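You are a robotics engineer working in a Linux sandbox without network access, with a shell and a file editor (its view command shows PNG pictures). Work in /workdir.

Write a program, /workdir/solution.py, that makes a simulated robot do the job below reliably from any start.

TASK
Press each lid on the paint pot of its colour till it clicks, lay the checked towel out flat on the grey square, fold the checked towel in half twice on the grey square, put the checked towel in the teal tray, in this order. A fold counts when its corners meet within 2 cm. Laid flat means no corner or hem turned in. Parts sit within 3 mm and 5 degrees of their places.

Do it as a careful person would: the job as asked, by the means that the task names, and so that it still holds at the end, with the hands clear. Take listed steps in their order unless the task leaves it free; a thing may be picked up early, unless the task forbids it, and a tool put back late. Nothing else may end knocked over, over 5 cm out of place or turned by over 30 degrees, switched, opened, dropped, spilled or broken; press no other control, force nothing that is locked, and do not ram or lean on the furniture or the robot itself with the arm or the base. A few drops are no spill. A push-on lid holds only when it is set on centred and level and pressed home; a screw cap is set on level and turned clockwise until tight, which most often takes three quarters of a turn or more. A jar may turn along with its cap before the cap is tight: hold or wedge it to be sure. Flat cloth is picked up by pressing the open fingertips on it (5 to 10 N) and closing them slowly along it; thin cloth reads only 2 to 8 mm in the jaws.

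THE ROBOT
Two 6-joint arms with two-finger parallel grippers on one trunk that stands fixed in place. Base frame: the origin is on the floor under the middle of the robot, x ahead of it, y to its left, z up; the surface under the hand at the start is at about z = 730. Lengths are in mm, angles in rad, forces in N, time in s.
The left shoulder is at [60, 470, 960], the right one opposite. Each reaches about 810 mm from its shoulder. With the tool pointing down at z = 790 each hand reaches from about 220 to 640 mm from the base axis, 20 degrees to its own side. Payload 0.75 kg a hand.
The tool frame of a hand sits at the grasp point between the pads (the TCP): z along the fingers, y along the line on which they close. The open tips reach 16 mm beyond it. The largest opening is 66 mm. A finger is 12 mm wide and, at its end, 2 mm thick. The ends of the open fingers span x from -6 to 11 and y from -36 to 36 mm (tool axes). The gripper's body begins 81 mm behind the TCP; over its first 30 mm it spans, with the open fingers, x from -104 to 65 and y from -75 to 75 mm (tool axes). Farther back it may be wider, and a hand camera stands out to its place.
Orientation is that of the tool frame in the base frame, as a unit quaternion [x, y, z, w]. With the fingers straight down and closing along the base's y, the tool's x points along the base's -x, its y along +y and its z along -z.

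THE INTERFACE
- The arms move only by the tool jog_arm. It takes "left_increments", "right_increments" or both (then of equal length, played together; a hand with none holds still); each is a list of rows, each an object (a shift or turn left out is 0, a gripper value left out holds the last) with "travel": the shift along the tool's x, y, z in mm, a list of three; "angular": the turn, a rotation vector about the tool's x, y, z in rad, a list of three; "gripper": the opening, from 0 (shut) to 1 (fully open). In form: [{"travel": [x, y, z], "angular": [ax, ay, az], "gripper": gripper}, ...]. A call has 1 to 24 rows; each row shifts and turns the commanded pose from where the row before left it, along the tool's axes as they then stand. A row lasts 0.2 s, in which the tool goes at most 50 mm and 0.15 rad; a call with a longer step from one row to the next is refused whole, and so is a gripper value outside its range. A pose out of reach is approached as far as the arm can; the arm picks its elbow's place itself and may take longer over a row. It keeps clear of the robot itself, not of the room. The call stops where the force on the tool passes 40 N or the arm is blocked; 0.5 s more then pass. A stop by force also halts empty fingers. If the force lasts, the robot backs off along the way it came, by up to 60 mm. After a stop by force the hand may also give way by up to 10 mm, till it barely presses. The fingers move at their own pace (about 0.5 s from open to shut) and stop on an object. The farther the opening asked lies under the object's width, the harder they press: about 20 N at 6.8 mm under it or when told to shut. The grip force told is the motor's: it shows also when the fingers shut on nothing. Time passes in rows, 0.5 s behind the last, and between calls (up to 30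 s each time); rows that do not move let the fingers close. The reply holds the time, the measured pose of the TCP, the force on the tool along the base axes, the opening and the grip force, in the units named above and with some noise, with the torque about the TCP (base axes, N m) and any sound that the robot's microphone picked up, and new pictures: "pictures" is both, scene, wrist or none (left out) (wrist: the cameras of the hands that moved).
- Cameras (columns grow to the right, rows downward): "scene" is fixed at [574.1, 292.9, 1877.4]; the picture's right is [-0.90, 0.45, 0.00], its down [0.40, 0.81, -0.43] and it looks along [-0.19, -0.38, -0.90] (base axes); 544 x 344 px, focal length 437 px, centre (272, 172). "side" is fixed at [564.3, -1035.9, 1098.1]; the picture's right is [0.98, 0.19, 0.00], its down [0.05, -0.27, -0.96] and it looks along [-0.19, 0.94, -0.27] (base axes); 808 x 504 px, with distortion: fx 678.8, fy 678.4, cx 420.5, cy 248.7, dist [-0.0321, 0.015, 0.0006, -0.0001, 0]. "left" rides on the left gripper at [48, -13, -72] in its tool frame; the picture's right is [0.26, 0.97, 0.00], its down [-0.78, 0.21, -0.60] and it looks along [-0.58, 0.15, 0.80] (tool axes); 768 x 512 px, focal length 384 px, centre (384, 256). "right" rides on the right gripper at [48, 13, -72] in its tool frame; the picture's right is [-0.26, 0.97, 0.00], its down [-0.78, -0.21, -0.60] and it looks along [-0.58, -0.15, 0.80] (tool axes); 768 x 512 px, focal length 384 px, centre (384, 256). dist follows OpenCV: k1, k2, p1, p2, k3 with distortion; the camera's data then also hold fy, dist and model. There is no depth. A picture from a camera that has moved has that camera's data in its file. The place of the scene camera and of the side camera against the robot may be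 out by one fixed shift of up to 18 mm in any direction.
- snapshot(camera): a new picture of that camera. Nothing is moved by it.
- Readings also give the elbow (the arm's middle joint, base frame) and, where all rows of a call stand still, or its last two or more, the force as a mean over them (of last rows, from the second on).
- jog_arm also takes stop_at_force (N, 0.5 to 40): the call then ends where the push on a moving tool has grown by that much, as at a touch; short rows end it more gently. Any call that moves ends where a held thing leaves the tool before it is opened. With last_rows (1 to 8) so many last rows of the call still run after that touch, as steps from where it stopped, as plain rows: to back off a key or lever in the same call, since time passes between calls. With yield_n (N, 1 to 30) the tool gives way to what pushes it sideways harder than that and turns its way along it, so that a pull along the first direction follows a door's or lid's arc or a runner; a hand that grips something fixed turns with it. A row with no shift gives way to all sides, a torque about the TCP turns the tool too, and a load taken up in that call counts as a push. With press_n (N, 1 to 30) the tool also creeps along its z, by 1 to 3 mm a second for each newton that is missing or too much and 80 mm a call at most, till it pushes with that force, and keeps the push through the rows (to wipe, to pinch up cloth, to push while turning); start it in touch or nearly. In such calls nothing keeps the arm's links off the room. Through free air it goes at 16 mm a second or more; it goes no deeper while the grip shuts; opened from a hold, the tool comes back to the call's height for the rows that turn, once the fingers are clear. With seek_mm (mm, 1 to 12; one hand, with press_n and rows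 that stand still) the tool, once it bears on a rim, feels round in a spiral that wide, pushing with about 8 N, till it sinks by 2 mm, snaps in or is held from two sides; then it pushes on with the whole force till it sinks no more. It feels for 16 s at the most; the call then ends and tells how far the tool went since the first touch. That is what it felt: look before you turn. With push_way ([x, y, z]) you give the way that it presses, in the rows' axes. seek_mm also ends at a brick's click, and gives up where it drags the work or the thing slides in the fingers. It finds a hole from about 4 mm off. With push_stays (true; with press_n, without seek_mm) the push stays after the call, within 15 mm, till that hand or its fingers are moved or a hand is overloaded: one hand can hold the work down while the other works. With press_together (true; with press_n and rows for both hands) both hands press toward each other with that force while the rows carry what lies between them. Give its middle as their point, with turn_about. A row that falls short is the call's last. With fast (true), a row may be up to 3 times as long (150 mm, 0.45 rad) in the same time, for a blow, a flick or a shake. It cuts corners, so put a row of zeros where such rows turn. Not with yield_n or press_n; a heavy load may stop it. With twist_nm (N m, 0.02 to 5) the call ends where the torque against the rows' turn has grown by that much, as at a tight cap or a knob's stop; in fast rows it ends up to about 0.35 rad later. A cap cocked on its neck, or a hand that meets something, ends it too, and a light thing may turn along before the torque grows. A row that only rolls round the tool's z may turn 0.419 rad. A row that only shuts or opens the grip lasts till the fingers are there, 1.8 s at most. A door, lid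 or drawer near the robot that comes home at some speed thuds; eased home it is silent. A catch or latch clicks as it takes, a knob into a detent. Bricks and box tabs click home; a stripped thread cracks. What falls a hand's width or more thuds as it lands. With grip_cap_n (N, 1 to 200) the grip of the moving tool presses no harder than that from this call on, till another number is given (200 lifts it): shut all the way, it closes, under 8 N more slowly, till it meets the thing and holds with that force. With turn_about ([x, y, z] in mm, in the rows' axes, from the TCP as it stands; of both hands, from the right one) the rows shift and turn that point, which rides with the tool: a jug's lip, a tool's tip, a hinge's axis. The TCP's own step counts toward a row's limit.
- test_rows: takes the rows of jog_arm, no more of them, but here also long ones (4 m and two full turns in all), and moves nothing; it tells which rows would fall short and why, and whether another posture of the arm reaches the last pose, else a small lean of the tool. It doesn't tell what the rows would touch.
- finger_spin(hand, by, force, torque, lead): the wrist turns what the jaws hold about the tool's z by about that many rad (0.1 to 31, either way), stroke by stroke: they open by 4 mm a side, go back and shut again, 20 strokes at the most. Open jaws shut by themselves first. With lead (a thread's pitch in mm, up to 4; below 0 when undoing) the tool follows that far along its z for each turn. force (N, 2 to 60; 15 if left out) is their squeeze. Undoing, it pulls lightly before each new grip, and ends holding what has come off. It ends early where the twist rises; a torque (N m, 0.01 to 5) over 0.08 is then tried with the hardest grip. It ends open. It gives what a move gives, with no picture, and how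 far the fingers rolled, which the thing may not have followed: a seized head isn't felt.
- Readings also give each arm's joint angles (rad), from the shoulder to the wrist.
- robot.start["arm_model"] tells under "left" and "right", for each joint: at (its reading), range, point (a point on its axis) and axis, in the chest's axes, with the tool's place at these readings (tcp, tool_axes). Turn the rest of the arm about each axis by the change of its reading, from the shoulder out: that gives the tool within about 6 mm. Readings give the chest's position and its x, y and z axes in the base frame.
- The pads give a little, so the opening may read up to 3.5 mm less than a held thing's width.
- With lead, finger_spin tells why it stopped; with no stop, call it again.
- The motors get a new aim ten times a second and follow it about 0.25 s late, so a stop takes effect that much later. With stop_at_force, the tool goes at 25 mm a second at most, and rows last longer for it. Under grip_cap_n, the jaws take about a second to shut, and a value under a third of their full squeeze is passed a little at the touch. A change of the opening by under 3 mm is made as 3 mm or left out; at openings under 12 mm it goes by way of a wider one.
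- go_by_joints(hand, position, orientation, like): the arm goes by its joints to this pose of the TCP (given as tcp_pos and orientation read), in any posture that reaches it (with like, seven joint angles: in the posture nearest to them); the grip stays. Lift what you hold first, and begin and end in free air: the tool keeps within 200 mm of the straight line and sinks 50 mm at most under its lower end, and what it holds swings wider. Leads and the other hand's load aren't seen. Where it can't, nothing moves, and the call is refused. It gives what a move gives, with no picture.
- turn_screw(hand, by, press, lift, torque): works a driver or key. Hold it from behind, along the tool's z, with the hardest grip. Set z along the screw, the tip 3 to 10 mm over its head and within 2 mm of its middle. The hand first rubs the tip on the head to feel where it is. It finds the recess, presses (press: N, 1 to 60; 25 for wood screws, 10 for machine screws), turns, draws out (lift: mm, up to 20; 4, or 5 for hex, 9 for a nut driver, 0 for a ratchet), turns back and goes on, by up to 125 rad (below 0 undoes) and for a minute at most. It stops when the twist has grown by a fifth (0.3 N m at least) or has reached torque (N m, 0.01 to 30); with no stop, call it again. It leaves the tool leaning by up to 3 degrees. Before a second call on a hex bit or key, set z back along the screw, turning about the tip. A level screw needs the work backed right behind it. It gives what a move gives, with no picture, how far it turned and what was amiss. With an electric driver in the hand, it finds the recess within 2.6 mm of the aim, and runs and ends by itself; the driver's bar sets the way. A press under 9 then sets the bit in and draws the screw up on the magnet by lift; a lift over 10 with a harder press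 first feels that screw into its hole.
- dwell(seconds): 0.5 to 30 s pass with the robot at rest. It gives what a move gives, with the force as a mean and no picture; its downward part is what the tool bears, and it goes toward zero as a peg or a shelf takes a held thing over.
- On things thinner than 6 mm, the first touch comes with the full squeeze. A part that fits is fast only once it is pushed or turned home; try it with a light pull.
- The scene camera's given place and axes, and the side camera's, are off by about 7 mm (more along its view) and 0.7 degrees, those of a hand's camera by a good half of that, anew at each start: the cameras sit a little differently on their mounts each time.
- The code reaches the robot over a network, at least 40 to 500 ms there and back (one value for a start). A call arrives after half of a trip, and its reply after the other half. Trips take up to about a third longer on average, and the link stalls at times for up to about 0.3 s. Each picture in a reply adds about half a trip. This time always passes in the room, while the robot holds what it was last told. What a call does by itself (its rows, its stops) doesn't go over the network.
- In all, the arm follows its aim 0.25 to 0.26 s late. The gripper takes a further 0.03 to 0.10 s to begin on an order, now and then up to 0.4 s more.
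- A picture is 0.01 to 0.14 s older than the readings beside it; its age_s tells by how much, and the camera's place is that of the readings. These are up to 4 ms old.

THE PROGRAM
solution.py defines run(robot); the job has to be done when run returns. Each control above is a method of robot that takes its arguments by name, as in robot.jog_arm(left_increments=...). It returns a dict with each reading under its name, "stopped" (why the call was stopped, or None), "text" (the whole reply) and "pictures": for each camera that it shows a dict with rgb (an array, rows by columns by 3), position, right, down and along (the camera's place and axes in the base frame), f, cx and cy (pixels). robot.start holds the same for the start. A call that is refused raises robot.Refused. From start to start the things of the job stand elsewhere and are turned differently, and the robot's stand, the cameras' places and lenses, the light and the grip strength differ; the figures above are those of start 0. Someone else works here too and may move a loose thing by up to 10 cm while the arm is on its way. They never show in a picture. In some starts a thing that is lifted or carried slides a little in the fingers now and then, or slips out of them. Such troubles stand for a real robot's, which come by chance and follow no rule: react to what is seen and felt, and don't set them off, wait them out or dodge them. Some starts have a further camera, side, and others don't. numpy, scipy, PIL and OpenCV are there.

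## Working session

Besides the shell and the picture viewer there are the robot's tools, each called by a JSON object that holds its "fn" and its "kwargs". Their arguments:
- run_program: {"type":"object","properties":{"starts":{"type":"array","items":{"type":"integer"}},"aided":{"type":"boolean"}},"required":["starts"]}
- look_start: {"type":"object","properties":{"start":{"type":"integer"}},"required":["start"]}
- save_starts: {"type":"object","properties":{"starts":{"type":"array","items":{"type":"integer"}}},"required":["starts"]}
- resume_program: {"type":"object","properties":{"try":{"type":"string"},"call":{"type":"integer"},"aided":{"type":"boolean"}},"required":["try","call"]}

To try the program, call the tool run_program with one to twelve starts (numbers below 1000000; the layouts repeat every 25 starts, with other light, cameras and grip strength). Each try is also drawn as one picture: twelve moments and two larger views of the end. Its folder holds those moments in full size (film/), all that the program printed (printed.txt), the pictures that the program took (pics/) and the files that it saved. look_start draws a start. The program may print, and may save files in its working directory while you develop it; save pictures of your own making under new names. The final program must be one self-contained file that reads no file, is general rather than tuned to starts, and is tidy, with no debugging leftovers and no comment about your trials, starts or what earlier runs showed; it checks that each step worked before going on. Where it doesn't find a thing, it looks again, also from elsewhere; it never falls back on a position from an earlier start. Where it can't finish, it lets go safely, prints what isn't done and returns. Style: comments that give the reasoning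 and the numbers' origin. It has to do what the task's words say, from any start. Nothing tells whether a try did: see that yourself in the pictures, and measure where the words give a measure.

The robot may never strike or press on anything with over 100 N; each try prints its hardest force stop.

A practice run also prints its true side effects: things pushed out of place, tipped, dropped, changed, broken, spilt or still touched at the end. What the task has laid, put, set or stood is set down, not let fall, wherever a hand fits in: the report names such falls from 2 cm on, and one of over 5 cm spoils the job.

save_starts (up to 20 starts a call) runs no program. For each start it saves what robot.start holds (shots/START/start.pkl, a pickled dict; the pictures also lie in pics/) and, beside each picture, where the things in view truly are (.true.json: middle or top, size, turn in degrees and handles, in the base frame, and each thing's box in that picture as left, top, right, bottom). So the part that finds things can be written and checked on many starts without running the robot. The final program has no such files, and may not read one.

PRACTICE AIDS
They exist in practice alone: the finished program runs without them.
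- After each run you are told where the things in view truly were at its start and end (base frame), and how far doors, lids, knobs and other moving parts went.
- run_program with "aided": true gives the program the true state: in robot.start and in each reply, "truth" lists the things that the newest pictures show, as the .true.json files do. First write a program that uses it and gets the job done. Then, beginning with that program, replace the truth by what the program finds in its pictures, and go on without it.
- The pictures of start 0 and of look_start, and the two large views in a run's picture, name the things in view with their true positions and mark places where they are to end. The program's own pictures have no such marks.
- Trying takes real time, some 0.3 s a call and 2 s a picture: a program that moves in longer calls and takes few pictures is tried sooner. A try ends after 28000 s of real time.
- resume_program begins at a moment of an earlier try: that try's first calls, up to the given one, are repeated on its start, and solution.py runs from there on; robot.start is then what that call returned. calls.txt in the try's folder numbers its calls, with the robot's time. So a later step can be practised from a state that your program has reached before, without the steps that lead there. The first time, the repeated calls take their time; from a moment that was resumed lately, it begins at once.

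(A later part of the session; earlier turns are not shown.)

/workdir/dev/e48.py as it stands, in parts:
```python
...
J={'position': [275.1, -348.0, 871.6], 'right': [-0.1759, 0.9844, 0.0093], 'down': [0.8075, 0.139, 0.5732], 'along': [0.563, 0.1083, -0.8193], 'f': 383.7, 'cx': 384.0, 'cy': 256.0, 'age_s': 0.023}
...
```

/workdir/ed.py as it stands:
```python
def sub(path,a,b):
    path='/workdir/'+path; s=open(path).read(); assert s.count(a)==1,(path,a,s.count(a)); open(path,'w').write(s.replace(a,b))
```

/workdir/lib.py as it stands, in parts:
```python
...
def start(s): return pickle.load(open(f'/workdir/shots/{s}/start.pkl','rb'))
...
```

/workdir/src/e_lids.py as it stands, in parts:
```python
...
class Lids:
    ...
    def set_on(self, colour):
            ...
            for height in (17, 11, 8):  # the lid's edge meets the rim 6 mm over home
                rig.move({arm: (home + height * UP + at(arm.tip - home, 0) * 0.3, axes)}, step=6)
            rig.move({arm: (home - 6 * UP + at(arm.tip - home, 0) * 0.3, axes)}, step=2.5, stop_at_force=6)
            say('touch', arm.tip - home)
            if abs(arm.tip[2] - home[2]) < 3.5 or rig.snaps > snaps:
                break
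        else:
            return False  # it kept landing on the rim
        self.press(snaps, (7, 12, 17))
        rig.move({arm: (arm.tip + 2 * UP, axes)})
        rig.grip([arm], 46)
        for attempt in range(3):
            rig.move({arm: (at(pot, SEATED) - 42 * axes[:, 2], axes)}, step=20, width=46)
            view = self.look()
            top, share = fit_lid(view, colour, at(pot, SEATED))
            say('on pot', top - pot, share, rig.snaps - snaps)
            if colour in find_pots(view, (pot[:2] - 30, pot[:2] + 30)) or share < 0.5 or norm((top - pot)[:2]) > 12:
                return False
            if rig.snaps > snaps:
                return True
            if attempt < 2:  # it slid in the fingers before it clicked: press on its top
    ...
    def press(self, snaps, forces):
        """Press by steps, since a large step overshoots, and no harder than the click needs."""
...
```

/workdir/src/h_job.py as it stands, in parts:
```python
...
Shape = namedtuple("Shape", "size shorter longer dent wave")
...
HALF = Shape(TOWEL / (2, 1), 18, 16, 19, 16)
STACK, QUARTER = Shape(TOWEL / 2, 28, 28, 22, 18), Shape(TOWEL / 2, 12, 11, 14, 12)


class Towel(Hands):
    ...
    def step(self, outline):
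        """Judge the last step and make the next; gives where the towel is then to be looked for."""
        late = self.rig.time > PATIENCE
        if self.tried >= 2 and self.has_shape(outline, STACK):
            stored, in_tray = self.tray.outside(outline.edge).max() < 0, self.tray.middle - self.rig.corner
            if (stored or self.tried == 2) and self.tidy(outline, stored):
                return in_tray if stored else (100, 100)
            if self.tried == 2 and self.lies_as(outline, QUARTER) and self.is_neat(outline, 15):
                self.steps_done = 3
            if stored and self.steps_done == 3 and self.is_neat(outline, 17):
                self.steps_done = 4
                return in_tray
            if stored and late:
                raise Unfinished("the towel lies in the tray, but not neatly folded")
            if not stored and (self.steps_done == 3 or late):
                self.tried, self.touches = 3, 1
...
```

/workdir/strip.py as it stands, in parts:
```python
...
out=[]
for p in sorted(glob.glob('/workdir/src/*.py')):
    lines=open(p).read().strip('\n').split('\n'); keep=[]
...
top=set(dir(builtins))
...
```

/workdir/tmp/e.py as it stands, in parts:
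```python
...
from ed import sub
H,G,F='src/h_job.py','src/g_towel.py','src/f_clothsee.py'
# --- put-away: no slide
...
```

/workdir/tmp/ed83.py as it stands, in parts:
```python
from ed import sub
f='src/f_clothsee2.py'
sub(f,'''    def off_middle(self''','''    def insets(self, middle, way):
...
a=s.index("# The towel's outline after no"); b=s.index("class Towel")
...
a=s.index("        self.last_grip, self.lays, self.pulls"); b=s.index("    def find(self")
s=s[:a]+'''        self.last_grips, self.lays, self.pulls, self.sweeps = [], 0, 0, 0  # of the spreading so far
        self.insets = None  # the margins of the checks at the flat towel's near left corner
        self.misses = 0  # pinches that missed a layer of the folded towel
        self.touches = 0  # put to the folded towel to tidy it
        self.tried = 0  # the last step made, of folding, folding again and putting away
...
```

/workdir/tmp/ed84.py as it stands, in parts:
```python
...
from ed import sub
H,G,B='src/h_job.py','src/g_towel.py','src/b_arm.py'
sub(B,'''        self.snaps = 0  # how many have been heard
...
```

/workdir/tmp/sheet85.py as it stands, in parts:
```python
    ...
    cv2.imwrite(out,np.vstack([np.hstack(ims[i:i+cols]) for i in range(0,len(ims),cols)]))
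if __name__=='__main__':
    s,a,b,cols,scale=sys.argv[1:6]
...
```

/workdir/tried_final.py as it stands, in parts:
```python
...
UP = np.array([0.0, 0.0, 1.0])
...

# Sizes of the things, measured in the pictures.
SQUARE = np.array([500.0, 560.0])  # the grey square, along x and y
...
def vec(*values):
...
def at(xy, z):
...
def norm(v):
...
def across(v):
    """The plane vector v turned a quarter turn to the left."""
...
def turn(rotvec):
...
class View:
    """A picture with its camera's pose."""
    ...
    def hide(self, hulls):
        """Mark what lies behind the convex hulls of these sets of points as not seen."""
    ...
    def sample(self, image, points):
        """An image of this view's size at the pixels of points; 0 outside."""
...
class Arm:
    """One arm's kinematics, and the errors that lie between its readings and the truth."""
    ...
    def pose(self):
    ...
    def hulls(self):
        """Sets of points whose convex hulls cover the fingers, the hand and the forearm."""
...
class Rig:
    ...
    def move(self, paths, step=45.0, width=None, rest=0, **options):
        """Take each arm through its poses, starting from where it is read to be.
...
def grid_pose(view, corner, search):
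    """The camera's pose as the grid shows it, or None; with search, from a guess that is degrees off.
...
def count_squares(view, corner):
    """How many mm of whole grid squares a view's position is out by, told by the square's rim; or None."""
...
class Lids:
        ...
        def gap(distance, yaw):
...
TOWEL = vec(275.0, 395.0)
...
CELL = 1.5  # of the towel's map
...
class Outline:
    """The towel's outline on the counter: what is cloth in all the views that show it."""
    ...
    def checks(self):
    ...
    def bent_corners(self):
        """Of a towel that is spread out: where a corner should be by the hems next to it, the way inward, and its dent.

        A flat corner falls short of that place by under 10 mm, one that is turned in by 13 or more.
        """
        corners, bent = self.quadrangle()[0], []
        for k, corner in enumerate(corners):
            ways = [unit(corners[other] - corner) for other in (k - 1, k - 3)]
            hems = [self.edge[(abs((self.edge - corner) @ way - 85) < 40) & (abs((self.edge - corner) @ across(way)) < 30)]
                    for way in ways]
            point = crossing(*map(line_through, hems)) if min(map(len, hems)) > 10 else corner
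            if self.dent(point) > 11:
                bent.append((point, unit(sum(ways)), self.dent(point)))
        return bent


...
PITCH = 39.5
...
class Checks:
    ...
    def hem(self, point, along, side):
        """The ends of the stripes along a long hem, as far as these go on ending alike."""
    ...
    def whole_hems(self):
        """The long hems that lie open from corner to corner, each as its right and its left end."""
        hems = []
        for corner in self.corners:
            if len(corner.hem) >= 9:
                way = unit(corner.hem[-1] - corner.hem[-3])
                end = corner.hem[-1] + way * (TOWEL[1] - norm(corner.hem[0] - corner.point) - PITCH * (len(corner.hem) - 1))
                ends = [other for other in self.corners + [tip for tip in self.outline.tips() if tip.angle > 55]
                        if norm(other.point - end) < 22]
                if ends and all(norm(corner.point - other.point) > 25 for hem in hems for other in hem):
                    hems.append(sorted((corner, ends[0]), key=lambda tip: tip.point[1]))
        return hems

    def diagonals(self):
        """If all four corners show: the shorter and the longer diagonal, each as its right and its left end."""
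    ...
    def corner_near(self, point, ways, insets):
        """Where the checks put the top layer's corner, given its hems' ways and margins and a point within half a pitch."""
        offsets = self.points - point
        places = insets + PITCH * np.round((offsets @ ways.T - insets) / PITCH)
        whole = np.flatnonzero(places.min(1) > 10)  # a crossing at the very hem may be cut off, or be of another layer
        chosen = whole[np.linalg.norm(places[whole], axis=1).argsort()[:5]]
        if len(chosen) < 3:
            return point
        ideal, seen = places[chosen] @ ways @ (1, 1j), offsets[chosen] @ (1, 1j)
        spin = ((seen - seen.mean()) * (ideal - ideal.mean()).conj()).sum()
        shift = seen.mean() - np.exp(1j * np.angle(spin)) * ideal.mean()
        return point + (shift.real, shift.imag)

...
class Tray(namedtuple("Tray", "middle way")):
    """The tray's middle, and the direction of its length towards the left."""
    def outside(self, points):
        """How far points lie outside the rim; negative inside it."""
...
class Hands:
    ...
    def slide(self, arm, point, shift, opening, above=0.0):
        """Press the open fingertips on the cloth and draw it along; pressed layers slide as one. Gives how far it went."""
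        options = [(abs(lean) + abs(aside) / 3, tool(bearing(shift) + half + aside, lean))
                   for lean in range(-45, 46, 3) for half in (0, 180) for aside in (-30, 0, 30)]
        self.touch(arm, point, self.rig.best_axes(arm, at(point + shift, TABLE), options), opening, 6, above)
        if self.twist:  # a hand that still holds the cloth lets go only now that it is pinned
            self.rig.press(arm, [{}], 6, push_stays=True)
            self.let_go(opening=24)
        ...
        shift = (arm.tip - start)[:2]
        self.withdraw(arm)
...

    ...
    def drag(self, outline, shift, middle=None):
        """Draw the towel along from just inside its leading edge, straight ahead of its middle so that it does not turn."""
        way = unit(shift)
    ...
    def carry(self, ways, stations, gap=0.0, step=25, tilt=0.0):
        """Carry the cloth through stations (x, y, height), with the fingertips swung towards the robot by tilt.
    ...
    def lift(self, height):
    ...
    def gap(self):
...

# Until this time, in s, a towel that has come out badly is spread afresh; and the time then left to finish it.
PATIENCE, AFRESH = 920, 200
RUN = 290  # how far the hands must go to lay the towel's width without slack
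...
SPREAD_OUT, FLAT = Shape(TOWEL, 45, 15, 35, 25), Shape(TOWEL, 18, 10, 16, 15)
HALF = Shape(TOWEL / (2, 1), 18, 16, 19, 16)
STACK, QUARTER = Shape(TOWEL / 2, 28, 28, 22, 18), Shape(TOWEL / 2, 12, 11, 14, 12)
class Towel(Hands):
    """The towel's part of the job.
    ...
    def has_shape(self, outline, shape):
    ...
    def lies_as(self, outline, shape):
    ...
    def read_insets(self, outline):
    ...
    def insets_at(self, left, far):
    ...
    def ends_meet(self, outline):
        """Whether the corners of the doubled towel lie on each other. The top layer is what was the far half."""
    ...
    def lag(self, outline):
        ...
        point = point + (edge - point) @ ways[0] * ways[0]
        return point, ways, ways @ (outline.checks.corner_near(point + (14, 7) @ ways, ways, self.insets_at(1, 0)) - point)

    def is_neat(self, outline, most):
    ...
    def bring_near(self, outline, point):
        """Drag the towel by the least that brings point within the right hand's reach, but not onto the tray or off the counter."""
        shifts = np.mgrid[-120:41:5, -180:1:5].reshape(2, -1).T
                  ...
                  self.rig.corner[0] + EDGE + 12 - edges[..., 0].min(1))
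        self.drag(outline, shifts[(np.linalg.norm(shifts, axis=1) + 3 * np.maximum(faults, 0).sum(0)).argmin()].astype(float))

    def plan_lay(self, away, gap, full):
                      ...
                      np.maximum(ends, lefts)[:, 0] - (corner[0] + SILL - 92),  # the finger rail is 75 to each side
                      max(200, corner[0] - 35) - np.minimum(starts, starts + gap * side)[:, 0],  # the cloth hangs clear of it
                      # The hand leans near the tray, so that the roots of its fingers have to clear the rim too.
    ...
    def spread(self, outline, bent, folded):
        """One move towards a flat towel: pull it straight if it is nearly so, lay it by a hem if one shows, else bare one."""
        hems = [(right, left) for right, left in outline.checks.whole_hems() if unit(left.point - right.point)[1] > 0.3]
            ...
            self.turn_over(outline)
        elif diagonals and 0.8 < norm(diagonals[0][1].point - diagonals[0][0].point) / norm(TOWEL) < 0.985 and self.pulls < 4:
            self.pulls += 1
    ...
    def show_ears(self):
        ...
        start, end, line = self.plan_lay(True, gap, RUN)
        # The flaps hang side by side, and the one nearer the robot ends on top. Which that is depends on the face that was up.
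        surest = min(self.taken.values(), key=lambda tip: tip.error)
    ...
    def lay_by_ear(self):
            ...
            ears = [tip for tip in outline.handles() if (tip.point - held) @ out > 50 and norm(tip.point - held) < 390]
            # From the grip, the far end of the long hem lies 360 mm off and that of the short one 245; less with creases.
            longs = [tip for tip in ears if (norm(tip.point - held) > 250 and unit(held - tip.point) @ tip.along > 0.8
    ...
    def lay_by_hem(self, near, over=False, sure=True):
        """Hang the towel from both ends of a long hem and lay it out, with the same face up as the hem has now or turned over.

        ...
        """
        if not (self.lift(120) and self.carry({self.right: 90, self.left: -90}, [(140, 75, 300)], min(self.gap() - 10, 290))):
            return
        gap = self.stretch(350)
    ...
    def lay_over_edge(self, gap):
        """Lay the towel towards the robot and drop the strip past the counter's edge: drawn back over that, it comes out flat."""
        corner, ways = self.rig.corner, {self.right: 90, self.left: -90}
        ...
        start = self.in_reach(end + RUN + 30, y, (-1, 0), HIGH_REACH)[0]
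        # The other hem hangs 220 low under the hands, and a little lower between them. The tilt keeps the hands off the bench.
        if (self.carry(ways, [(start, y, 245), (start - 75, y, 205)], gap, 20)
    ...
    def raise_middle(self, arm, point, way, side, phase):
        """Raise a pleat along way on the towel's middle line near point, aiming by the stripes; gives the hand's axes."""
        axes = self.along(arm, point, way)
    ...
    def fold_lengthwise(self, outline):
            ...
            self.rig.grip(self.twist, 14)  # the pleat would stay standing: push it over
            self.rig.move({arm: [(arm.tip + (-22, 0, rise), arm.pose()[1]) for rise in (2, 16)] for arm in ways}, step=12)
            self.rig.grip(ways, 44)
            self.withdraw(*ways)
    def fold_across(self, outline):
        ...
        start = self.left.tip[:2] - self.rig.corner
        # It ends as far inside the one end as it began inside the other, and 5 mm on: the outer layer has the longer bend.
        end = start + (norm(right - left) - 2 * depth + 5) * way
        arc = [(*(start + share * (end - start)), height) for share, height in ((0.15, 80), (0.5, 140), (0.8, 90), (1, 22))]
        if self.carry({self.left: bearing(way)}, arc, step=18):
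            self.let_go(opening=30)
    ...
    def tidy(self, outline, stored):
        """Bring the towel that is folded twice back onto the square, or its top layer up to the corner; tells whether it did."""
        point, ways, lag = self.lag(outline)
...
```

```bash
cd /workdir; python3 - <<'E'
from ed import sub
sub('src/e_lids.py','''        self.press(snaps, (7, 12, 17))
''','''        self.press(snaps, (7, 12, 17))
        if rig.snaps == snaps and norm(arm.tip - home) > 3:  # it has tipped on the rim, and would fall if let go
            rig.move({arm: (arm.tip + 30 * UP, axes)}, step=6)
            return False
''')
E
python3 strip.py 3800,800; cat lib.py | head -30
cat > tmp/off85.py <<'E'
import sys,os,json; sys.path.insert(0,'/workdir'); os.chdir('/workdir')
import lib
from lib import *
lib.say=print
def mk(s,n):
    f=glob.glob(f'runs/085_start{s}/pics/{n:03d}_*.json')[0]; J=json.load(open(f)); name=f.split('_')[-1][:-5]
    J['rgb']=cv2.imread(f[:-4]+'png')[...,::-1].copy(); v=View(J); st=start(s%25); a=Arm(name,st); v0=View(st['pictures'][name]); v0.hide(a.hulls()[:2]); v.free=cv2.erode(v0.free.astype(np.uint8),np.ones((15,15)))>0
    return v
import glob
CORNER={205:(230,-85),206:(230,-85),207:(230,-85),211:(230,-85),212:(230,15),213:(230,15),214:(230,-85),208:(280,-35),210:(280,-35)}
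def outline(s,ns):
    c=vec(*CORNER[s]); vs=[]
    for n in ns:
        v=mk(s,n); p=grid_pose(v,c,True)
        if p is None: print('no pose',s,n); continue
        v.position,v.axes=p; sl=count_squares(v,c)
        if sl is not None: v.position=v.position-at(sl,0)
        vs.append(v)
    return Outline(vs,c,Tray(vec(620,-400),vec(0,1))),vs
def job(a):
    import io,contextlib
    s,flat,tests=a; b=io.StringIO()
    with contextlib.redirect_stdout(b):
        rig=type('R',(),dict(corner=vec(*CORNER[s]),left=None,right=None))(); T=Towel(rig); o,_=outline(s,flat); T.read_insets(o); print('==',s,T.insets,T.has_shape(o,FLAT))
        for ns,kind in tests:
            o,vs=outline(s,ns); print('--',s,ns,kind)
            if kind=='H': print(T.lies_as(o,HALF),T.ends_meet(o))
            else: print(T.lies_as(o,QUARTER),T.is_neat(o,15))
            img=np.zeros(o.mask.shape+(3,),np.float32)
            for v in vs[::-1]:
                m=v.sample(v.free,o.cells)>0.99; img[m]=v.sample(v.rgb,o.cells)[m]
            x,y=((vec(*CORNER[s])-10-o.low)/CELL).astype(int); im=cv2.resize(img[x:x+160,y:y+320,::-1].astype(np.uint8),None,fx=2,fy=2); cv2.putText(im,f'{s}:{ns[0]}',(3,18),0,0.6,(0,255,255),2); cv2.imwrite(f'tmp/q_{s}_{ns[0]}.png',im)
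    return b.getvalue()
if __name__=='__main__':
    from multiprocessing import Pool
    for r in Pool(4).map(job,[(206,[486,488,492],[([527,529],'H'),([549,551],'H')]),(207,[277,279],[([326,328],'H'),([351],'H'),([603,606],'H')]),(212,[334,336,338],[([373,376],'H')]),(212,[470,472,474],[([542],'Q'),([559],'Q'),([586,588],'Q')])]): print(r)
    fs=sorted(glob.glob('tmp/q_*.png')); ims=[cv2.imread(f) for f in fs]
    while len(ims)%3: ims.append(ims[0]*0)
    cv2.imwrite('tmp/q.png',np.vstack([np.hstack(ims[i:i+3]) for i in range(0,len(ims),3)]))
E
timeout 200 python3 tmp/off85.py 2>&1 | cut -c1-170
```

```text
unused globals []
unused attrs []
long [(1836, 132), (1841, 126), (1860, 126), (1887, 126), (1899, 126), (1983, 127), (2036, 127), (2042, 126), (2053, 130), (2058, 127), (2193, 129)]
2260 lines
import glob,pickle,os,numpy as np,cv2
for _p in sorted(glob.glob('/workdir/src/*.py')): exec(compile(open(_p).read(),_p,'exec'))
np.set_printoptions(precision=1,suppress=True,linewidth=220)
say=print
def trace(*a): pass
from mont import mont
from truth import truth
def start(s): return pickle.load(open(f'/workdir/shots/{s}/start.pkl','rb'))
def loadview(f):
    d=pickle.load(open(f,'rb'));rgb=cv2.imdecode(d['png'],1)[...,::-1].copy()
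    v=View(dict(rgb=rgb,f=383.7,cx=384,cy=256,position=d['position'],right=d['axes'][:,0],down=d['axes'][:,1],along=d['axes'][:,2]))
    v.free=np.unpackbits(d['free']).reshape(rgb.shape[:2])>0
    for k in('tip','hand_axes','width','reading','corner','truth'): setattr(v,k,d[k])
    return v
exec(open('/workdir/dev/show.py').read())

def outlines(run,key=None,nth=0):
    """(name, Outline) for each outline of a run, or the nth after each log line with key."""
    import re
    for d in sorted(glob.glob(f'/workdir/runs/{run}*')):
        if not os.path.exists(d+'/log.txt'): continue
        vs={int(re.search(r'v(\d+)_',f).group(1)):f for f in glob.glob(d+'/v*.pkl')}; looks=[]; want=-1 if key else 0
        for l in open(d+'/log.txt'):
            if key and re.search(key,l): want=nth
            if l.startswith('STATE'): corner=np.array(eval(l.split(' ',2)[2])['corner'])
            if l.startswith('TRAY'): n=[float(x) for x in re.findall(r'-?\d+\.?\d*',l)]; tray=Tray(corner+n[:2],heading(n[2]))
            if '/look ' in l:
                n=int(l.split()[0][1:]); looks=looks+[n] if 'view_of' in l else []
            if l.startswith('OUTLINE'):
                if want==0:
no pose 206 488
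no pose 206 492
== 206 [ 7.2 14.7] False
-- 206 [527, 529] H
SHAPE [137.5 395. ] off [-8.   2.1 11.4 -4.9] dent 11.8 wave 11.5 area 0.99 [29.  25.3] [185.7 428.5]
ENDS 0 [8.8 7.9] hidden 2
ENDS 1 [-2.2 12.7] hidden -12
True True
no pose 206 551
-- 206 [549, 551] H
SHAPE [137.5 395. ] off [-23.5   1.2  -1.6  -2.2] dent 16.2 wave 7.3 area 0.97 [30.5 25.3] [183.  419.3]
ENDS 0 [8.8 3.9] hidden 4
ENDS 1 [-10.3  17.5] hidden -5
False False

SHAPE [275. 395.] off [ -1.6  -0.6 -45.    8.8] dent 11.4 wave 18.8 area 0.96 [31.7 68.6] [353. 487.]
== 207 [34.  24.5] False
-- 207 [326, 328] H
SHAPE [137.5 395. ] off [-2.6 -0.   6.8 -3.3] dent 9.3 wave 6.1 area 1.00 [41.9 70. ] [186.5 475. ]
ENDS 0 [0.7 6.1] hidden -2
ENDS 1 [0.5 7.5] hidden -4
True True
-- 207 [351] H
SHAPE [137.5 395. ] off [  1.9   6.6  -3.7 -13.7] dent 14.1 wave 11.5 area 0.98 [39.6 70. ] [186.3 470.4]
ENDS 0 [ 1.8 11.6] hidden 7
ENDS 1 [-12.6  26.1] hidden -41
True False
-- 207 [603, 606] H
SHAPE [137.5 395. ] off [ 0.5  0.4 11.  -4.3] dent 5.6 wave 6.7 area 1.01 [41.  74.5] [185. 481.]
ENDS 0 [-8.7 12.6] hidden -4
True False

SHAPE [275. 395.] off [ 4.2  3.4 -5.7  0. ] dent 21.0 wave 33.3 area 0.99 [-14.2 -20. ] [346.8 417.7]
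== 212 [34.  24.5] False
-- 212 [373, 376] H
SHAPE [137.5 395. ] off [ 2.1 10.2 12.2 -4.4] dent 15.7 wave 12.2 area 1.04 [20.9 29.6] [182.  443.3]
ENDS 0 [7.2 4.9] hidden 19
True False

SHAPE [275. 395.] off [-14.1  -1.5   2.7   4.7] dent 8.7 wave 40.4 area 0.99 [21.8 40. ] [306.  442.9]
== 212 [34.  24.5] False
-- 212 [542] Q
SHAPE [137.5 197.5] off [6.3 4.2 5.4 4.3] dent 7.2 wave 4.8 area 1.08 [39.5 37. ] [196.9 245.5]
NEAT [11.7 -1.3] even 0.94
True True
-- 212 [559] Q
SHAPE [137.5 197.5] off [7.9 4.8 3.  5.2] dent 8.5 wave 4.6 area 1.09 [42.5 30.1] [201.5 241. ]
NEAT [ 9.2 -2.3] even 0.94
True True
-- 212 [586, 588] Q
SHAPE [137.5 197.5] off [-3.6  2.9  3.6  4.9] dent 18.4 wave 21.2 area 1.02 [ 14.1 -48.4] [170. 160.]
NEAT [ 7.5 -1.2] even 0.98
False True
```

View /workdir/tmp/q.png

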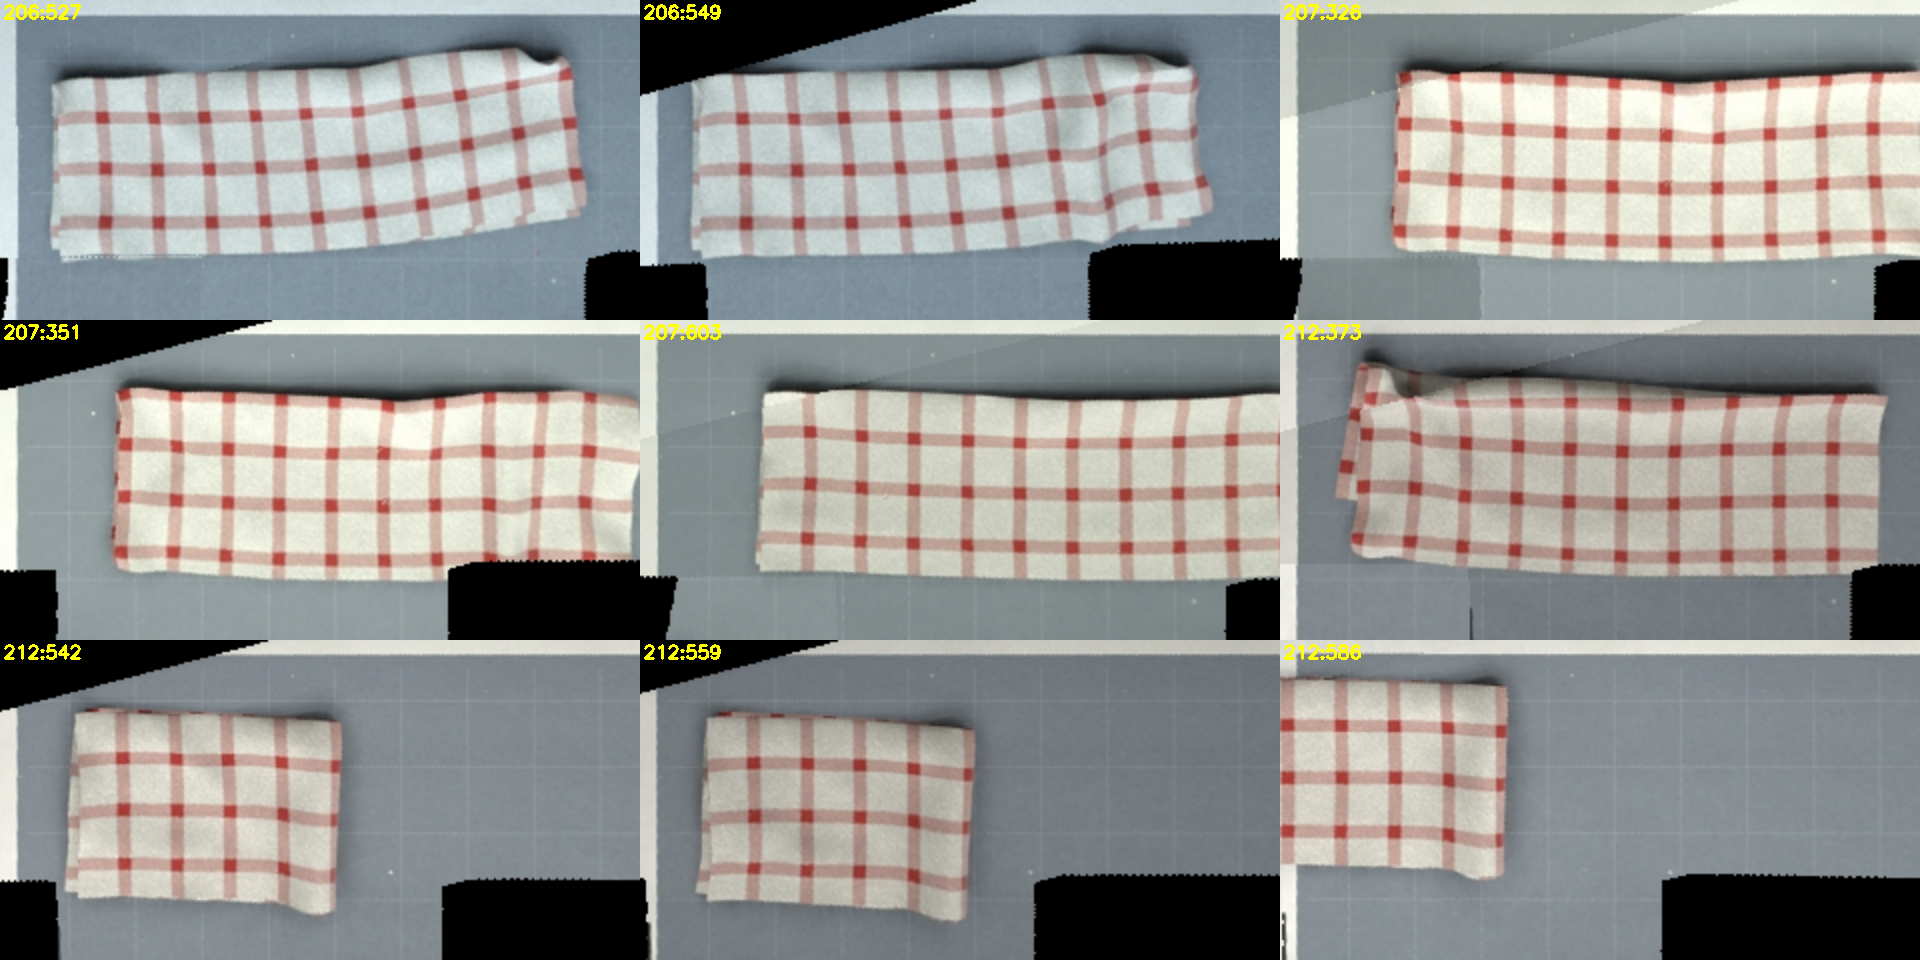

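```bash
cd /workdir; for d in runs/083_start* runs/080_start* runs/079_start* runs/084_start*; do awk -v d=${d#runs/} '/^WEDGED/{w=w" "$2} /^ENDS 1/{f=1; w=""} /^PINCH left/{ if(f){print d, "fold2", $0, "wedged" w}; f=0} /^HEMS/{f=0}' $d/log.txt; done | cut -c1-120; sed -n '/^1 /,$p' runs/085_start207/calls.txt | awk '$2>560 && $2<640' | tr '\n' ';' | sed 's/ s jog_arm//g'
```

```text
083_start150 fold2 PINCH left [146.7 380. ] twist 90 2.9 13.2 wedged
083_start151 fold2 PINCH left [111. 383.] twist 90 3.7 13.7 wedged
083_start152 fold2 PINCH left [114.7 381.5] twist 90 2.5 20.1 wedged
083_start152 fold2 PINCH left [110.  412.4] twist 90 2.0 19.9 wedged 9.5
083_start153 fold2 PINCH left [125.1 381.3] twist 90 3.4 15.9 wedged
083_start155 fold2 PINCH left [118.9 383.5] twist 90 3.0 15.7 wedged
083_start158 fold2 PINCH left [110.9 373.9] twist 90 3.1 17.2 wedged
083_start164 fold2 PINCH left [117.6 390.1] twist 90 4.9 17.9 wedged
083_start167 fold2 PINCH left [115.2 385.4] twist 90 3.2 17.8 wedged
083_start168 fold2 PINCH left [118.9 377.4] twist 90 2.5 15.5 wedged
083_start170 fold2 PINCH left [109.4 415.9] twist 90 5.0 14.2 wedged
083_start173 fold2 PINCH left [109.9 385.2] twist 90 6.5 14.6 wedged
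084_start116 fold2 PINCH left [111.6 382.4] twist 90 4.2 17.5 wedged
084_start116 fold2 PINCH left [111.1 388.9] twist 90 3.8 17.2 wedged
254 560.4;255 564.5;256 567.1;257 568.9;258 572.0;259 573.2;260 575.6;261 577.1;262 578.9;263 583.3;264 584.7;265 588.5;266 590.3;267 591.7;268 593.4;269 594.7;270 597.7;271 599.0;272 601.2;273 604.0;274 607.0;275 610.0;276 611.3;277 613.2;278 615.1;279 616.9;280 620.5;281 623.9;282 625.0;283 627.6;284 628.8;285 632.7;286 633.9;287 636.9;288 639.1;
```

```bash
cd /workdir; for d in runs/083_start* runs/080_start* runs/082_start*; do awk -v d=${d#runs/} '/TOWEL step3/{t=$0; sub(/.*TOWEL step3/,"",t); sub(/\]\].*/,"",t); f=1} /^PAIRS step3/{p=$0} /^SHAPE \[137.5 197.5\]/{ if(f){s=$0; sub(/.*off/,"",s); sub(/area.*/,"",s); print d, s, "|", p, "|", t}; f=0}' $d/log.txt; done | cut -c1-200
python3 - <<'E'
from ed import sub
sub('src/h_job.py','''STACK, QUARTER = Shape(TOWEL / 2, 28, 28, 22, 18), Shape(TOWEL / 2, 12, 11, 14, 12)
''','''STACK, QUARTER = Shape(TOWEL / 2, 28, 28, 22, 18), Shape(TOWEL / 2, 12, 11, 14, 12)
ON_THE_WAY = Shape(TOWEL / 2, 28, 28, 30, 28)  # on the white counter, only its stripes make the outline
''')
sub('src/h_job.py','''        if self.tried >= 2 and self.has_shape(outline, STACK):
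            stored, in_tray = self.tray.outside(outline.edge).max() < 0, self.tray.middle - self.rig.corner
''','''        stored, in_tray = self.tray.outside(outline.edge).max() < 0, self.tray.middle - self.rig.corner
        slid = self.steps_done == 3 and self.tray.outside(outline.edge).min() > 0
        if self.tried >= 2 and self.has_shape(outline, ON_THE_WAY if slid else STACK):
''')
E
```

```text
083_start151  [-13.3 -26.7  -1.4  19.6] dent 18.0 wave 15.3  | PAIRS step3 [6, 20, 22, 9, 9, 18] |  [[449, -233, 5], [448, -233, 11], [449, -242, 7], [460, -238, 24
083_start152  [-11.3  -4.    1.    1.2] dent 11.9 wave 8.6  | PAIRS step3 [13, 18, 24, 10, 19, 18] |  [[425, -177, 8], [438, -175, 5], [444, -182, 10], [443, -166, 20
083_start155  [0.7 0.2 1.8 6.7] dent 4.5 wave 2.6  | PAIRS step3 [20, 9, 21, 27, 17, 26] |  [[453, -252, 22], [441, -241, 10], [463, -257, 9], [466, -249, 5
083_start158  [-0.1 -3.6  0.6  9.8] dent 6.5 wave 8.0  | PAIRS step3 [12, 11, 14, 10, 16, 11] |  [[443, -256, 17], [448, -260, 6], [456, -253, 8], [446, -249, 5
083_start164  [-2.4 -9.8  4.3  4.5] dent 11.7 wave 3.5  | PAIRS step3 [9, 9, 12, 4, 8, 8] |  [[418, -212, 9], [426, -216, 10], [423, -218, 12], [428, -211, 17
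083_start168  [-11.   -5.   12.3  11.1] dent 16.3 wave 16.3  | PAIRS step3 [18, 9, 15, 13, 10, 11] |  [[430, -268, 8], [441, -256, 16], [433, -258, 5], [442, -258, 5
083_start168  [-7.7 -2.1  5.9 10.3] dent 10.1 wave 5.4  | PAIRS step3 [14, 11, 13, 12, 7, 8] |  [[432, -266, 5], [443, -261, 13], [433, -259, 5], [444, -260, 5
083_start170  [-11.8 -19.9  14.6  15.2] dent 15.7 wave 13.8  | PAIRS step3 [18, 19, 28, 7, 23, 18] |  [[426, -184, 19], [422, -196, 6], [422, -203, 5], [404, -196, 5
083_start170  [-23.2 -13.6  19.8  10.8] dent 16.3 wave 14.3  | PAIRS step3 [10, 18, 19, 3, 11, 20] |  [[425, -193, 10], [426, -202, 5], [423, -203, 5], [406, -196, 5
083_start170  [-22.2 -14.6  19.3   9.7] dent 17.0 wave 14.6  | PAIRS step3 [10, 18, 20, 3, 12, 20] |  [[426, -192, 9], [426, -202, 5], [423, -203, 5], [406, -196, 5
083_start173  [-55.4   1.7  20.4   7.8] dent 31.6 wave 24.6  | PAIRS step3 [11, 12, 28, 19, 24, 24] |  [[401, -193, 6], [391, -189, 9], [391, -193, 28], [395, -182, 32
080_start109  [ 4.   5.1 -3.   3.8] dent 6.1 wave 3.4  | PAIRS step3 [9, 7, 7, 13, 6, 14] |  [[175, 41, 12], [171, 45, 19], [172, 41, 6], [178, 45, 6
080_start109  [ 4.1 -0.7 -2.2  5.8] dent 9.0 wave 5.9  | PAIRS step3 [13, 11, 3, 21, 12, 16] |  [[442, -245, 12], [437, -245, 25], [435, -238, 5], [444, -244, 10
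080_start111  [-2.  -3.7  1.   5. ] dent 6.1 wave 4.3  | PAIRS step3 [4, 17, 15, 6, 8, 16] |  [[467, -208, 7], [469, -212, 8], [464, -216, 9], [462, -204, 21
080_start122  [-1.9  1.7 -1.4  4.1] dent 6.9 wave 3.5  | PAIRS step3 [16, 2, 19, 12, 18, 10] |  [[413, -161, 19], [407, -172, 9], [419, -173, 6], [417, -174, 5
080_start129  [-5.6  0.1  7.6  6.1] dent 11.4 wave 7.5  | PAIRS step3 [21, 8, 7, 23, 9, 25] |  [[437, -279, 11], [437, -258, 11], [430, -280, 5], [438, -283, 5
080_start132  [-2.1  2.4  0.9  6.5] dent 8.5 wave 3.9  | PAIRS step3 [11, 9, 7, 19, 17, 12] |  [[450, -146, 13], [442, -147, 5], [438, -138, 22], [444, -144, 17
080_start146  [ 1.5 -8.1 10.2  5.5] dent 6.6 wave 4.7  | PAIRS step3 [12, 33, 20, 7, 15, 32] |  [[443, -248, 9], [448, -260, 9], [453, -260, 14], [440, -228, 13
```

```bash
cd /workdir; python3 strip.py 3800,800 >/dev/null; cp solution.py tmp/before_wrap.py; python3 - <<'E'
from ed import sub
H='src/h_job.py'; G='src/g_towel.py'
sub(H,'''# Until this time, in s, a towel that has come out badly is spread afresh; and the time then left to finish it.
PATIENCE, AFRESH = 1200, 700''','''# For so many seconds a fold that is a little off is undone and made afresh, which takes up to 800 s each time.
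# After that it is put away as it is, and the work ends at the latest when one more such round has passed.
PATIENCE, AFRESH = 3800, 800''')
sub('src/f_clothsee.py','''            hems = [self.edge[(abs((self.edge - corner) @ way - 85) < 40) & (abs((self.edge - corner) @ across(way)) < 30)]
                    for way in ways]''','''            hems = [self.edge[(abs((self.edge - corner) @ way - 85) < 40)
                              & (abs((self.edge - corner) @ across(way)) < 30)] for way in ways]''')
sub('src/f_clothsee2.py','''way * (TOWEL[1] - norm(corner.hem[0] - corner.point) - PITCH * (len(corner.hem) - 1))''','''way * (TOWEL[1] - norm(corner.hem[0] - corner.point)
                                              - PITCH * (len(corner.hem) - 1))''')
sub('src/f_clothsee2.py',"Where the checks put the top layer's corner, given its hems' ways and margins and a point within half a pitch.","Where the checks put the top layer's corner, from its hems' ways and margins and a point near it.")
sub(G,"Press the open fingertips on the cloth and draw it along; pressed layers slide as one. Gives how far it went.","Draw the cloth along under the open fingertips, and give how far it went; pressed layers slide as one.")
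sub(G,"Draw the towel along from just inside its leading edge, straight ahead of its middle so that it does not turn.","Draw the towel along from just inside its leading edge, straight ahead of its middle lest it turn.")
sub(H,'''        return point, ways, ways @ (outline.checks.corner_near(point + (14, 7) @ ways, ways, self.insets_at(1, 0)) - point)''','''        top = outline.checks.corner_near(point + (14, 7) @ ways, ways, self.insets_at(1, 0))
        return point, ways, ways @ (top - point)''')
sub(H,"Drag the towel by the least that brings point within the right hand's reach, but not onto the tray or off the counter.","Drag the towel just till the right hand reaches point, but not onto the tray or off the counter.")
sub(H,'''        self.drag(outline, shifts[(np.linalg.norm(shifts, axis=1) + 3 * np.maximum(faults, 0).sum(0)).argmin()].astype(float))''','''        costs = np.linalg.norm(shifts, axis=1) + 3 * np.maximum(faults, 0).sum(0)
        self.drag(outline, shifts[costs.argmin()].astype(float))''')
sub(H,'''                      max(200, corner[0] - 35) - np.minimum(starts, starts + gap * side)[:, 0],  # the cloth hangs clear of it''','''                      # The cloth has to hang clear of the bench too.
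                      max(200, corner[0] - 35) - np.minimum(starts, starts + gap * side)[:, 0],''')
sub(H,"One move towards a flat towel: pull it straight if it is nearly so, lay it by a hem if one shows, else bare one.","One move towards a flat towel: pull it straight if nearly so, lay it by a hem if one shows, or bare one.")
sub(H,'''        elif diagonals and 0.8 < norm(diagonals[0][1].point - diagonals[0][0].point) / norm(TOWEL) < 0.985 and self.pulls < 4:''','''        elif (diagonals and 0.8 < norm(diagonals[0][1].point - diagonals[0][0].point) / norm(TOWEL) < 0.985
              and self.pulls < 4):''')
sub(H,"The flaps hang side by side, and the one nearer the robot ends on top. Which that is depends on the face that was up.","Of the two flaps, the one nearer the robot ends on top. Which that is depends on the face that was up.")
sub(H,"From the grip, the far end of the long hem lies 360 mm off and that of the short one 245; less with creases.","From the grip, the long hem's far end lies 360 mm off and the short one's 245; less with creases.")
sub(H,"Hang the towel from both ends of a long hem and lay it out, with the same face up as the hem has now or turned over.","Hang the towel from both ends of a long hem and lay it out, with the same face up or turned over.")
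sub(H,'''        if not (self.lift(120) and self.carry({self.right: 90, self.left: -90}, [(140, 75, 300)], min(self.gap() - 10, 290))):''','''        if not (self.lift(120)
                and self.carry({self.right: 90, self.left: -90}, [(140, 75, 300)], min(self.gap() - 10, 290))):''')
sub(H,"Lay the towel towards the robot and drop the strip past the counter's edge: drawn back over that, it comes out flat.","Lay the towel towards the robot with the strip past the counter's edge: drawn back, it comes out flat.")
sub(H,"The other hem hangs 220 low under the hands, and a little lower between them. The tilt keeps the hands off the bench.","The other hem hangs 220 low under the hands, and lower between them. The tilt keeps them off the bench.")
sub(H,"Raise a pleat along way on the towel's middle line near point, aiming by the stripes; gives the hand's axes.","Raise a pleat along way on the middle line near point, aiming by the stripes; gives the hand's axes.")
sub(H,'''            self.rig.move({arm: [(arm.tip + (-22, 0, rise), arm.pose()[1]) for rise in (2, 16)] for arm in ways}, step=12)''','''            self.rig.move({arm: [(arm.tip + (-22, 0, rise), arm.pose()[1]) for rise in (2, 16)] for arm in ways},
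                          step=12)''')
sub(H,"It ends as far inside the one end as it began inside the other, and 5 mm on: the outer layer has the longer bend.","It ends as far inside the one end as it began inside the other, and 5 mm on for the outer layer's bend.")
sub(H,'''        arc = [(*(start + share * (end - start)), height) for share, height in ((0.15, 80), (0.5, 140), (0.8, 90), (1, 22))]''','''        arc = [(*(start + share * (end - start)), height)
               for share, height in ((0.15, 80), (0.5, 140), (0.8, 90), (1, 22))]''')
sub(H,"Bring the towel that is folded twice back onto the square, or its top layer up to the corner; tells whether it did.","Bring the folded towel back onto the square, or its top layer up to the corner; tells whether it did.")
E
python3 strip.py; cp solution.py final.py; awk 'length>121' solution.py | wc -l; diff <(python3 -c "
import ast;t=ast.parse(open('tried_final.py').read())
for n in ast.walk(t):
    if isinstance(n,(ast.FunctionDef,ast.ClassDef)) and ast.get_docstring(n): n.body=n.body[1:] or [ast.Pass()]
print(ast.unparse(t))") <(python3 -c "
import ast;t=ast.parse(open('final.py').read())
for n in ast.walk(t):
    if isinstance(n,(ast.FunctionDef,ast.ClassDef)) and ast.get_docstring(n): n.body=n.body[1:] or [ast.Pass()]
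print(ast.unparse(t))") | cut -c1-170; grep -niE "start [0-9]|trial|earlier run|practice|layout|debug|TODO" final.py; python3 tmp/mock4.py 2>&1 | grep -v "cam \|SHAPE" | cut -c1-120 | head -90
```

```text
unused globals []
unused attrs []
long []
2271 lines
0
766a767,769
>         if rig.snaps == snaps and norm(arm.tip - home) > 3:
>             rig.move({arm: (arm.tip + 30 * UP, axes)}, step=6)
>             return False
1317c1320
< PATIENCE, AFRESH = (920, 200)
---
> PATIENCE, AFRESH = (3800, 800)
1325a1329
> ON_THE_WAY = Shape(TOWEL / 2, 28, 28, 30, 28)
1352,1353c1356,1358
<         if self.tried >= 2 and self.has_shape(outline, STACK):
<             stored, in_tray = (self.tray.outside(outline.edge).max() < 0, self.tray.middle - self.rig.corner)
---
>         stored, in_tray = (self.tray.outside(outline.edge).max() < 0, self.tray.middle - self.rig.corner)
>         slid = self.steps_done == 3 and self.tray.outside(outline.edge).min() > 0
>         if self.tried >= 2 and self.has_shape(outline, ON_THE_WAY if slid else STACK):
1455c1460,1461
<         return (point, ways, ways @ (outline.checks.corner_near(point + (14, 7) @ ways, ways, self.insets_at(1, 0)) - point))
---
>         top = outline.checks.corner_near(point + (14, 7) @ ways, ways, self.insets_at(1, 0))
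>         return (point, ways, ways @ (top - point))
1475c1481,1482
<         self.drag(outline, shifts[(np.linalg.norm(shifts, axis=1) + 3 * np.maximum(faults, 0).sum(0)).argmin()].astype(float))
---
>         costs = np.linalg.norm(shifts, axis=1) + 3 * np.maximum(faults, 0).sum(0)
>         self.drag(outline, shifts[costs.argmin()].astype(float))
083s150:345 ['083s150:48', '083s150:50', '083s150:136', '083s150:142', '083s150:144', '083s150:147', '083s150:153', '083
== 083s155:547
DENT 1 0 6.7
DENT 1 1 13.3
DENT 0 0 5.3
DENT 0 1 3.3
HEMS 0.99 2 pulls 0 lays 0
SWEEP left [314.8 436.9] 13.33213596707718
(150, 230)
  t 27
== 083s167:356
DENT 1 0 1.8
DENT 1 1 4.1
DENT 0 0 8.0
DENT 0 1 3.3
HALFWAY 4.9
MIDDLE left first -1.6 tip -0.1
MIDDLE left first -1.3 tip -1.6
PINCH left [191.6 381.3] twist 0 2.5 0.1
PINCH right [173.8  64.5] twist 0 2.5 0.0
(110, 230)
  t 63
== 080s148:248
HEMS 1.01 2 pulls 0 lays 0
DRAG
(150, 230)
  t 16
== 083s173:323
HEMS 0.82 0 pulls 0 lays 0
TIP [ 7.5 26.6] Corner 47  shift [0. 0.]
PINCH left [36.7 57.9] twist 0 2.5 0.0
(150, 230)
  t 38
== 083s150:427
LAG [3.9 8.5] False 3
HEMS 0.26 0 pulls 0 lays 0
TIP [198.9  12.9] Tip 134  shift [0. 0.]
PINCH left [168.7  40.5] twist 0 2.5 0.1
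(150, 230)
  t 39
== 083s167:467
LAG [13.1  9. ] False 5
NEAT [13.1  9. ] even 0.94
HEMS 0.27 0 pulls 0 lays 0
TIP [162.4  25. ] Tip 125  shift [0. 0.]
PINCH left [138.7  57.7] twist -15 2.5 0.1
(150, 230)
  t 39
== 083s151:381
LAG [21.3 11.6] True 3
NEAT [21.3 11.6] even 0.64
HEMS 0.23 0 pulls 0 lays 0
TIP [ 470.9 -242.6] Tip 134  shift [0. 4.]
PINCH right [ 444.6 -206.6] twist 45 2.5 0.1
(150, 230)
  t 37
== 083s170:483
LAG [ 22.9 -13.6] True 3
NEAT [ 22.9 -13.6] even 0.61
HEMS 0.24 0 pulls 0 lays 0
TIP [ 430.7 -198.2] Tip 140  shift [0. 0.]
PINCH right [ 406.5 -166.7] twist 30 2.5 0.0
(150, 230)
  t 35
== 083s173:439
HEMS 0.21 0 pulls 0 lays 0
TIP [ 281.6 -145.4] Tip 39  shift [0. 0.]
PINCH right [ 319.2 -115. ] twist 0 2.5 0.0
(150, 230)
  t 29
== 083s173:447
HEMS 0.21 0 pulls 0 lays 0
TIP [ 283.6 -155.6] Tip 43  shift [0. 0.]
PINCH right [ 319.2 -123.3] twist 0 2.5 0.0
(150, 230)
  t 29
== 080s146:343
LAG [20.3  1. ] True 3
NEAT [20.3  1. ] even 0.46
HEMS 0.26 0 pulls 0 lays 0
TIP [ 339.1 -227.8] Tip 31  shift [0. 0.]
PINCH right [ 380.2 -205.7] twist 0 2.5 0.1
(150, 230)
  t 29
== 080s109:426
LAG [2.9 4.3] False 0
NEAT [2.9 4.3] even 0.99
PINCH right [150.8  76.1] twist -90 8 0.0
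[ 372. -158.]
  t 46
```

```bash
cd /workdir; python3 strip.py 320,0; diff solution.py final.py
```

```text
unused globals []
unused attrs []
long []
2271 lines
1658c1658
< PATIENCE, AFRESH = 320, 0
---
> PATIENCE, AFRESH = 3800, 800
```

{"fn": "run_program", "kwargs": {"starts": [209], "aided": true}}

```text
start 209: the program ran to its end; ended at 329 s after 163 calls; force stops 0; side effects: none; picture: runs/087_start209/film.png
truly, at the start (base frame, mm): four-pot paint set middle [421.0, -487.0, 750.0], turned -93.0 degrees; blue paint lid middle [268.0, -423.0, 735.0], turned 26.0 degrees; yellow paint lid middle [251.0, -360.0, 735.0], turned 175.0 degrees; purple paint lid middle [319.0, -336.0, 735.0], turned 146.0 degrees; orange paint lid middle [365.0, -410.0, 735.0], turned -167.0 degrees; checked towel middle [384.0, -224.0, 750.0], its own corners [[333.0, -113.0, 731.0], [300.0, -173.0, 731.0], [474.0, -338.0, 737.0], [407.0, -223.0, 787.0]], 23% lying open; grey square top [480.0, 195.0, 730.0], turned -90.0 degrees; towel tray top [600.0, -249.0, 734.0], turned -82.0 degrees; teal tray middle [600.0, -249.0, 742.0], turned -82.0 degrees
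truly, at the end (base frame, mm): four-pot paint set middle [432.0, -489.0, 750.0], turned -93.0 degrees; blue paint lid middle [351.0, -484.0, 769.0], turned 11.0 degrees; yellow paint lid middle [405.0, -487.0, 769.0], turned 170.0 degrees; purple paint lid middle [459.0, -491.0, 769.0], turned 116.0 degrees; orange paint lid middle [513.0, -494.0, 769.0], turned 180.0 degrees; checked towel middle [304.0, 357.0, 746.0], its own corners [[328.0, 349.0, 743.0], [296.0, 440.0, 731.0], [328.0, 298.0, 731.0], [328.0, 195.0, 733.0]], 26% lying open; grey square top [480.0, 195.0, 730.0], turned -90.0 degrees; towel tray top [600.0, -249.0, 734.0], turned -82.0 degrees; yellow t-shirt middle [447.0, 599.0, 782.0], its own corners (two of the hem, then the upper outer ends) [[544.0, 630.0, 779.0], [541.0, 565.0, 785.0], [475.0, 543.0, 780.0], [469.0, 655.0, 780.0]], the middle of its top edge [546.0, 600.0, 777.0], 27% lying open; folded yellow t-shirt middle [465.0, 593.0, 760.0], turned -89.0 degrees; folded yellow t-shirt middle [460.0, 597.0, 740.0], turned -91.0 degrees; teal tray middle [600.0, -249.0, 742.0], turned -82.0 degrees
Stopped, since the towel does not come out neatly. Not done: lay the towel flat; fold it in half; fold it again; put it in the tray.
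```

```bash
cd /workdir; cp final.py solution.py; tail -1 runs/087_start209/calls.txt; awk '$2>150 && $2<260' runs/087_start209/calls.txt | tr '\n' ';' | sed 's/ s jog_arm//g'
```

```text
163 329.2 s jog_arm
74 150.4;75 152.6;76 154.6;77 156.6;78 157.6;79 158.9;80 160.3;81 161.3;82 164.5;83 165.5;84 168.7;85 170.1;86 171.2;87 173.0;88 175.8;89 176.8;90 180.5;91 183.8;92 185.0;93 189.0;94 190.0;95 194.8;96 195.9;97 199.3;98 200.5;99 201.7;100 203.5;101 206.5;102 207.5;103 209.9;104 211.4;105 212.6;106 213.6;107 215.7;108 217.8;109 219.8;110 220.9;111 222.1;112 223.8;113 224.8;114 228.2;115 228.5 s snapshot;116 231.6;117 232.6;118 236.0;119 239.0;120 240.0;121 241.8;122 243.9;123 245.2;124 246.8;125 248.2;126 249.4;127 251.5;128 254.3;129 259.3;
```

```bash
cd /workdir; cmp solution.py final.py && python3 -c "import solution; print(solution.PATIENCE, solution.AFRESH, callable(solution.run))"; python3 tmp/sheet85.py 210 350 470 5 0.5; python3 - <<'E'
import numpy as np
for s,C in {208:[[740,-315,751],[744,-296,764],[741,-305,735],[740,-306,741]],210:[[739,-309,753],[739,-321,741],[743,-323,738],[741,-307,735]],214:[[668,-284,744],[669,-286,735],[660,-297,738],[646,-283,735]]}.items():
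    C=np.array(C); P=((0,1),(3,2),(0,3),(1,2),(0,2),(1,3))
    print(s,[round(float(np.linalg.norm(C[a]-C[b])),1) for a,b in P],'plan',round(max(np.linalg.norm((C[a]-C[b])[:2]) for a,b in P),1))
E
```

```text
3800 800 True
14
208 [23.4, 6.2, 13.5, 30.5, 18.9, 25.4] plan 19.4
210 [17.0, 16.4, 18.2, 5.4, 20.9, 15.4] plan 16.1
214 [9.3, 20.0, 23.8, 14.5, 16.4, 23.2] plan 23.2
```

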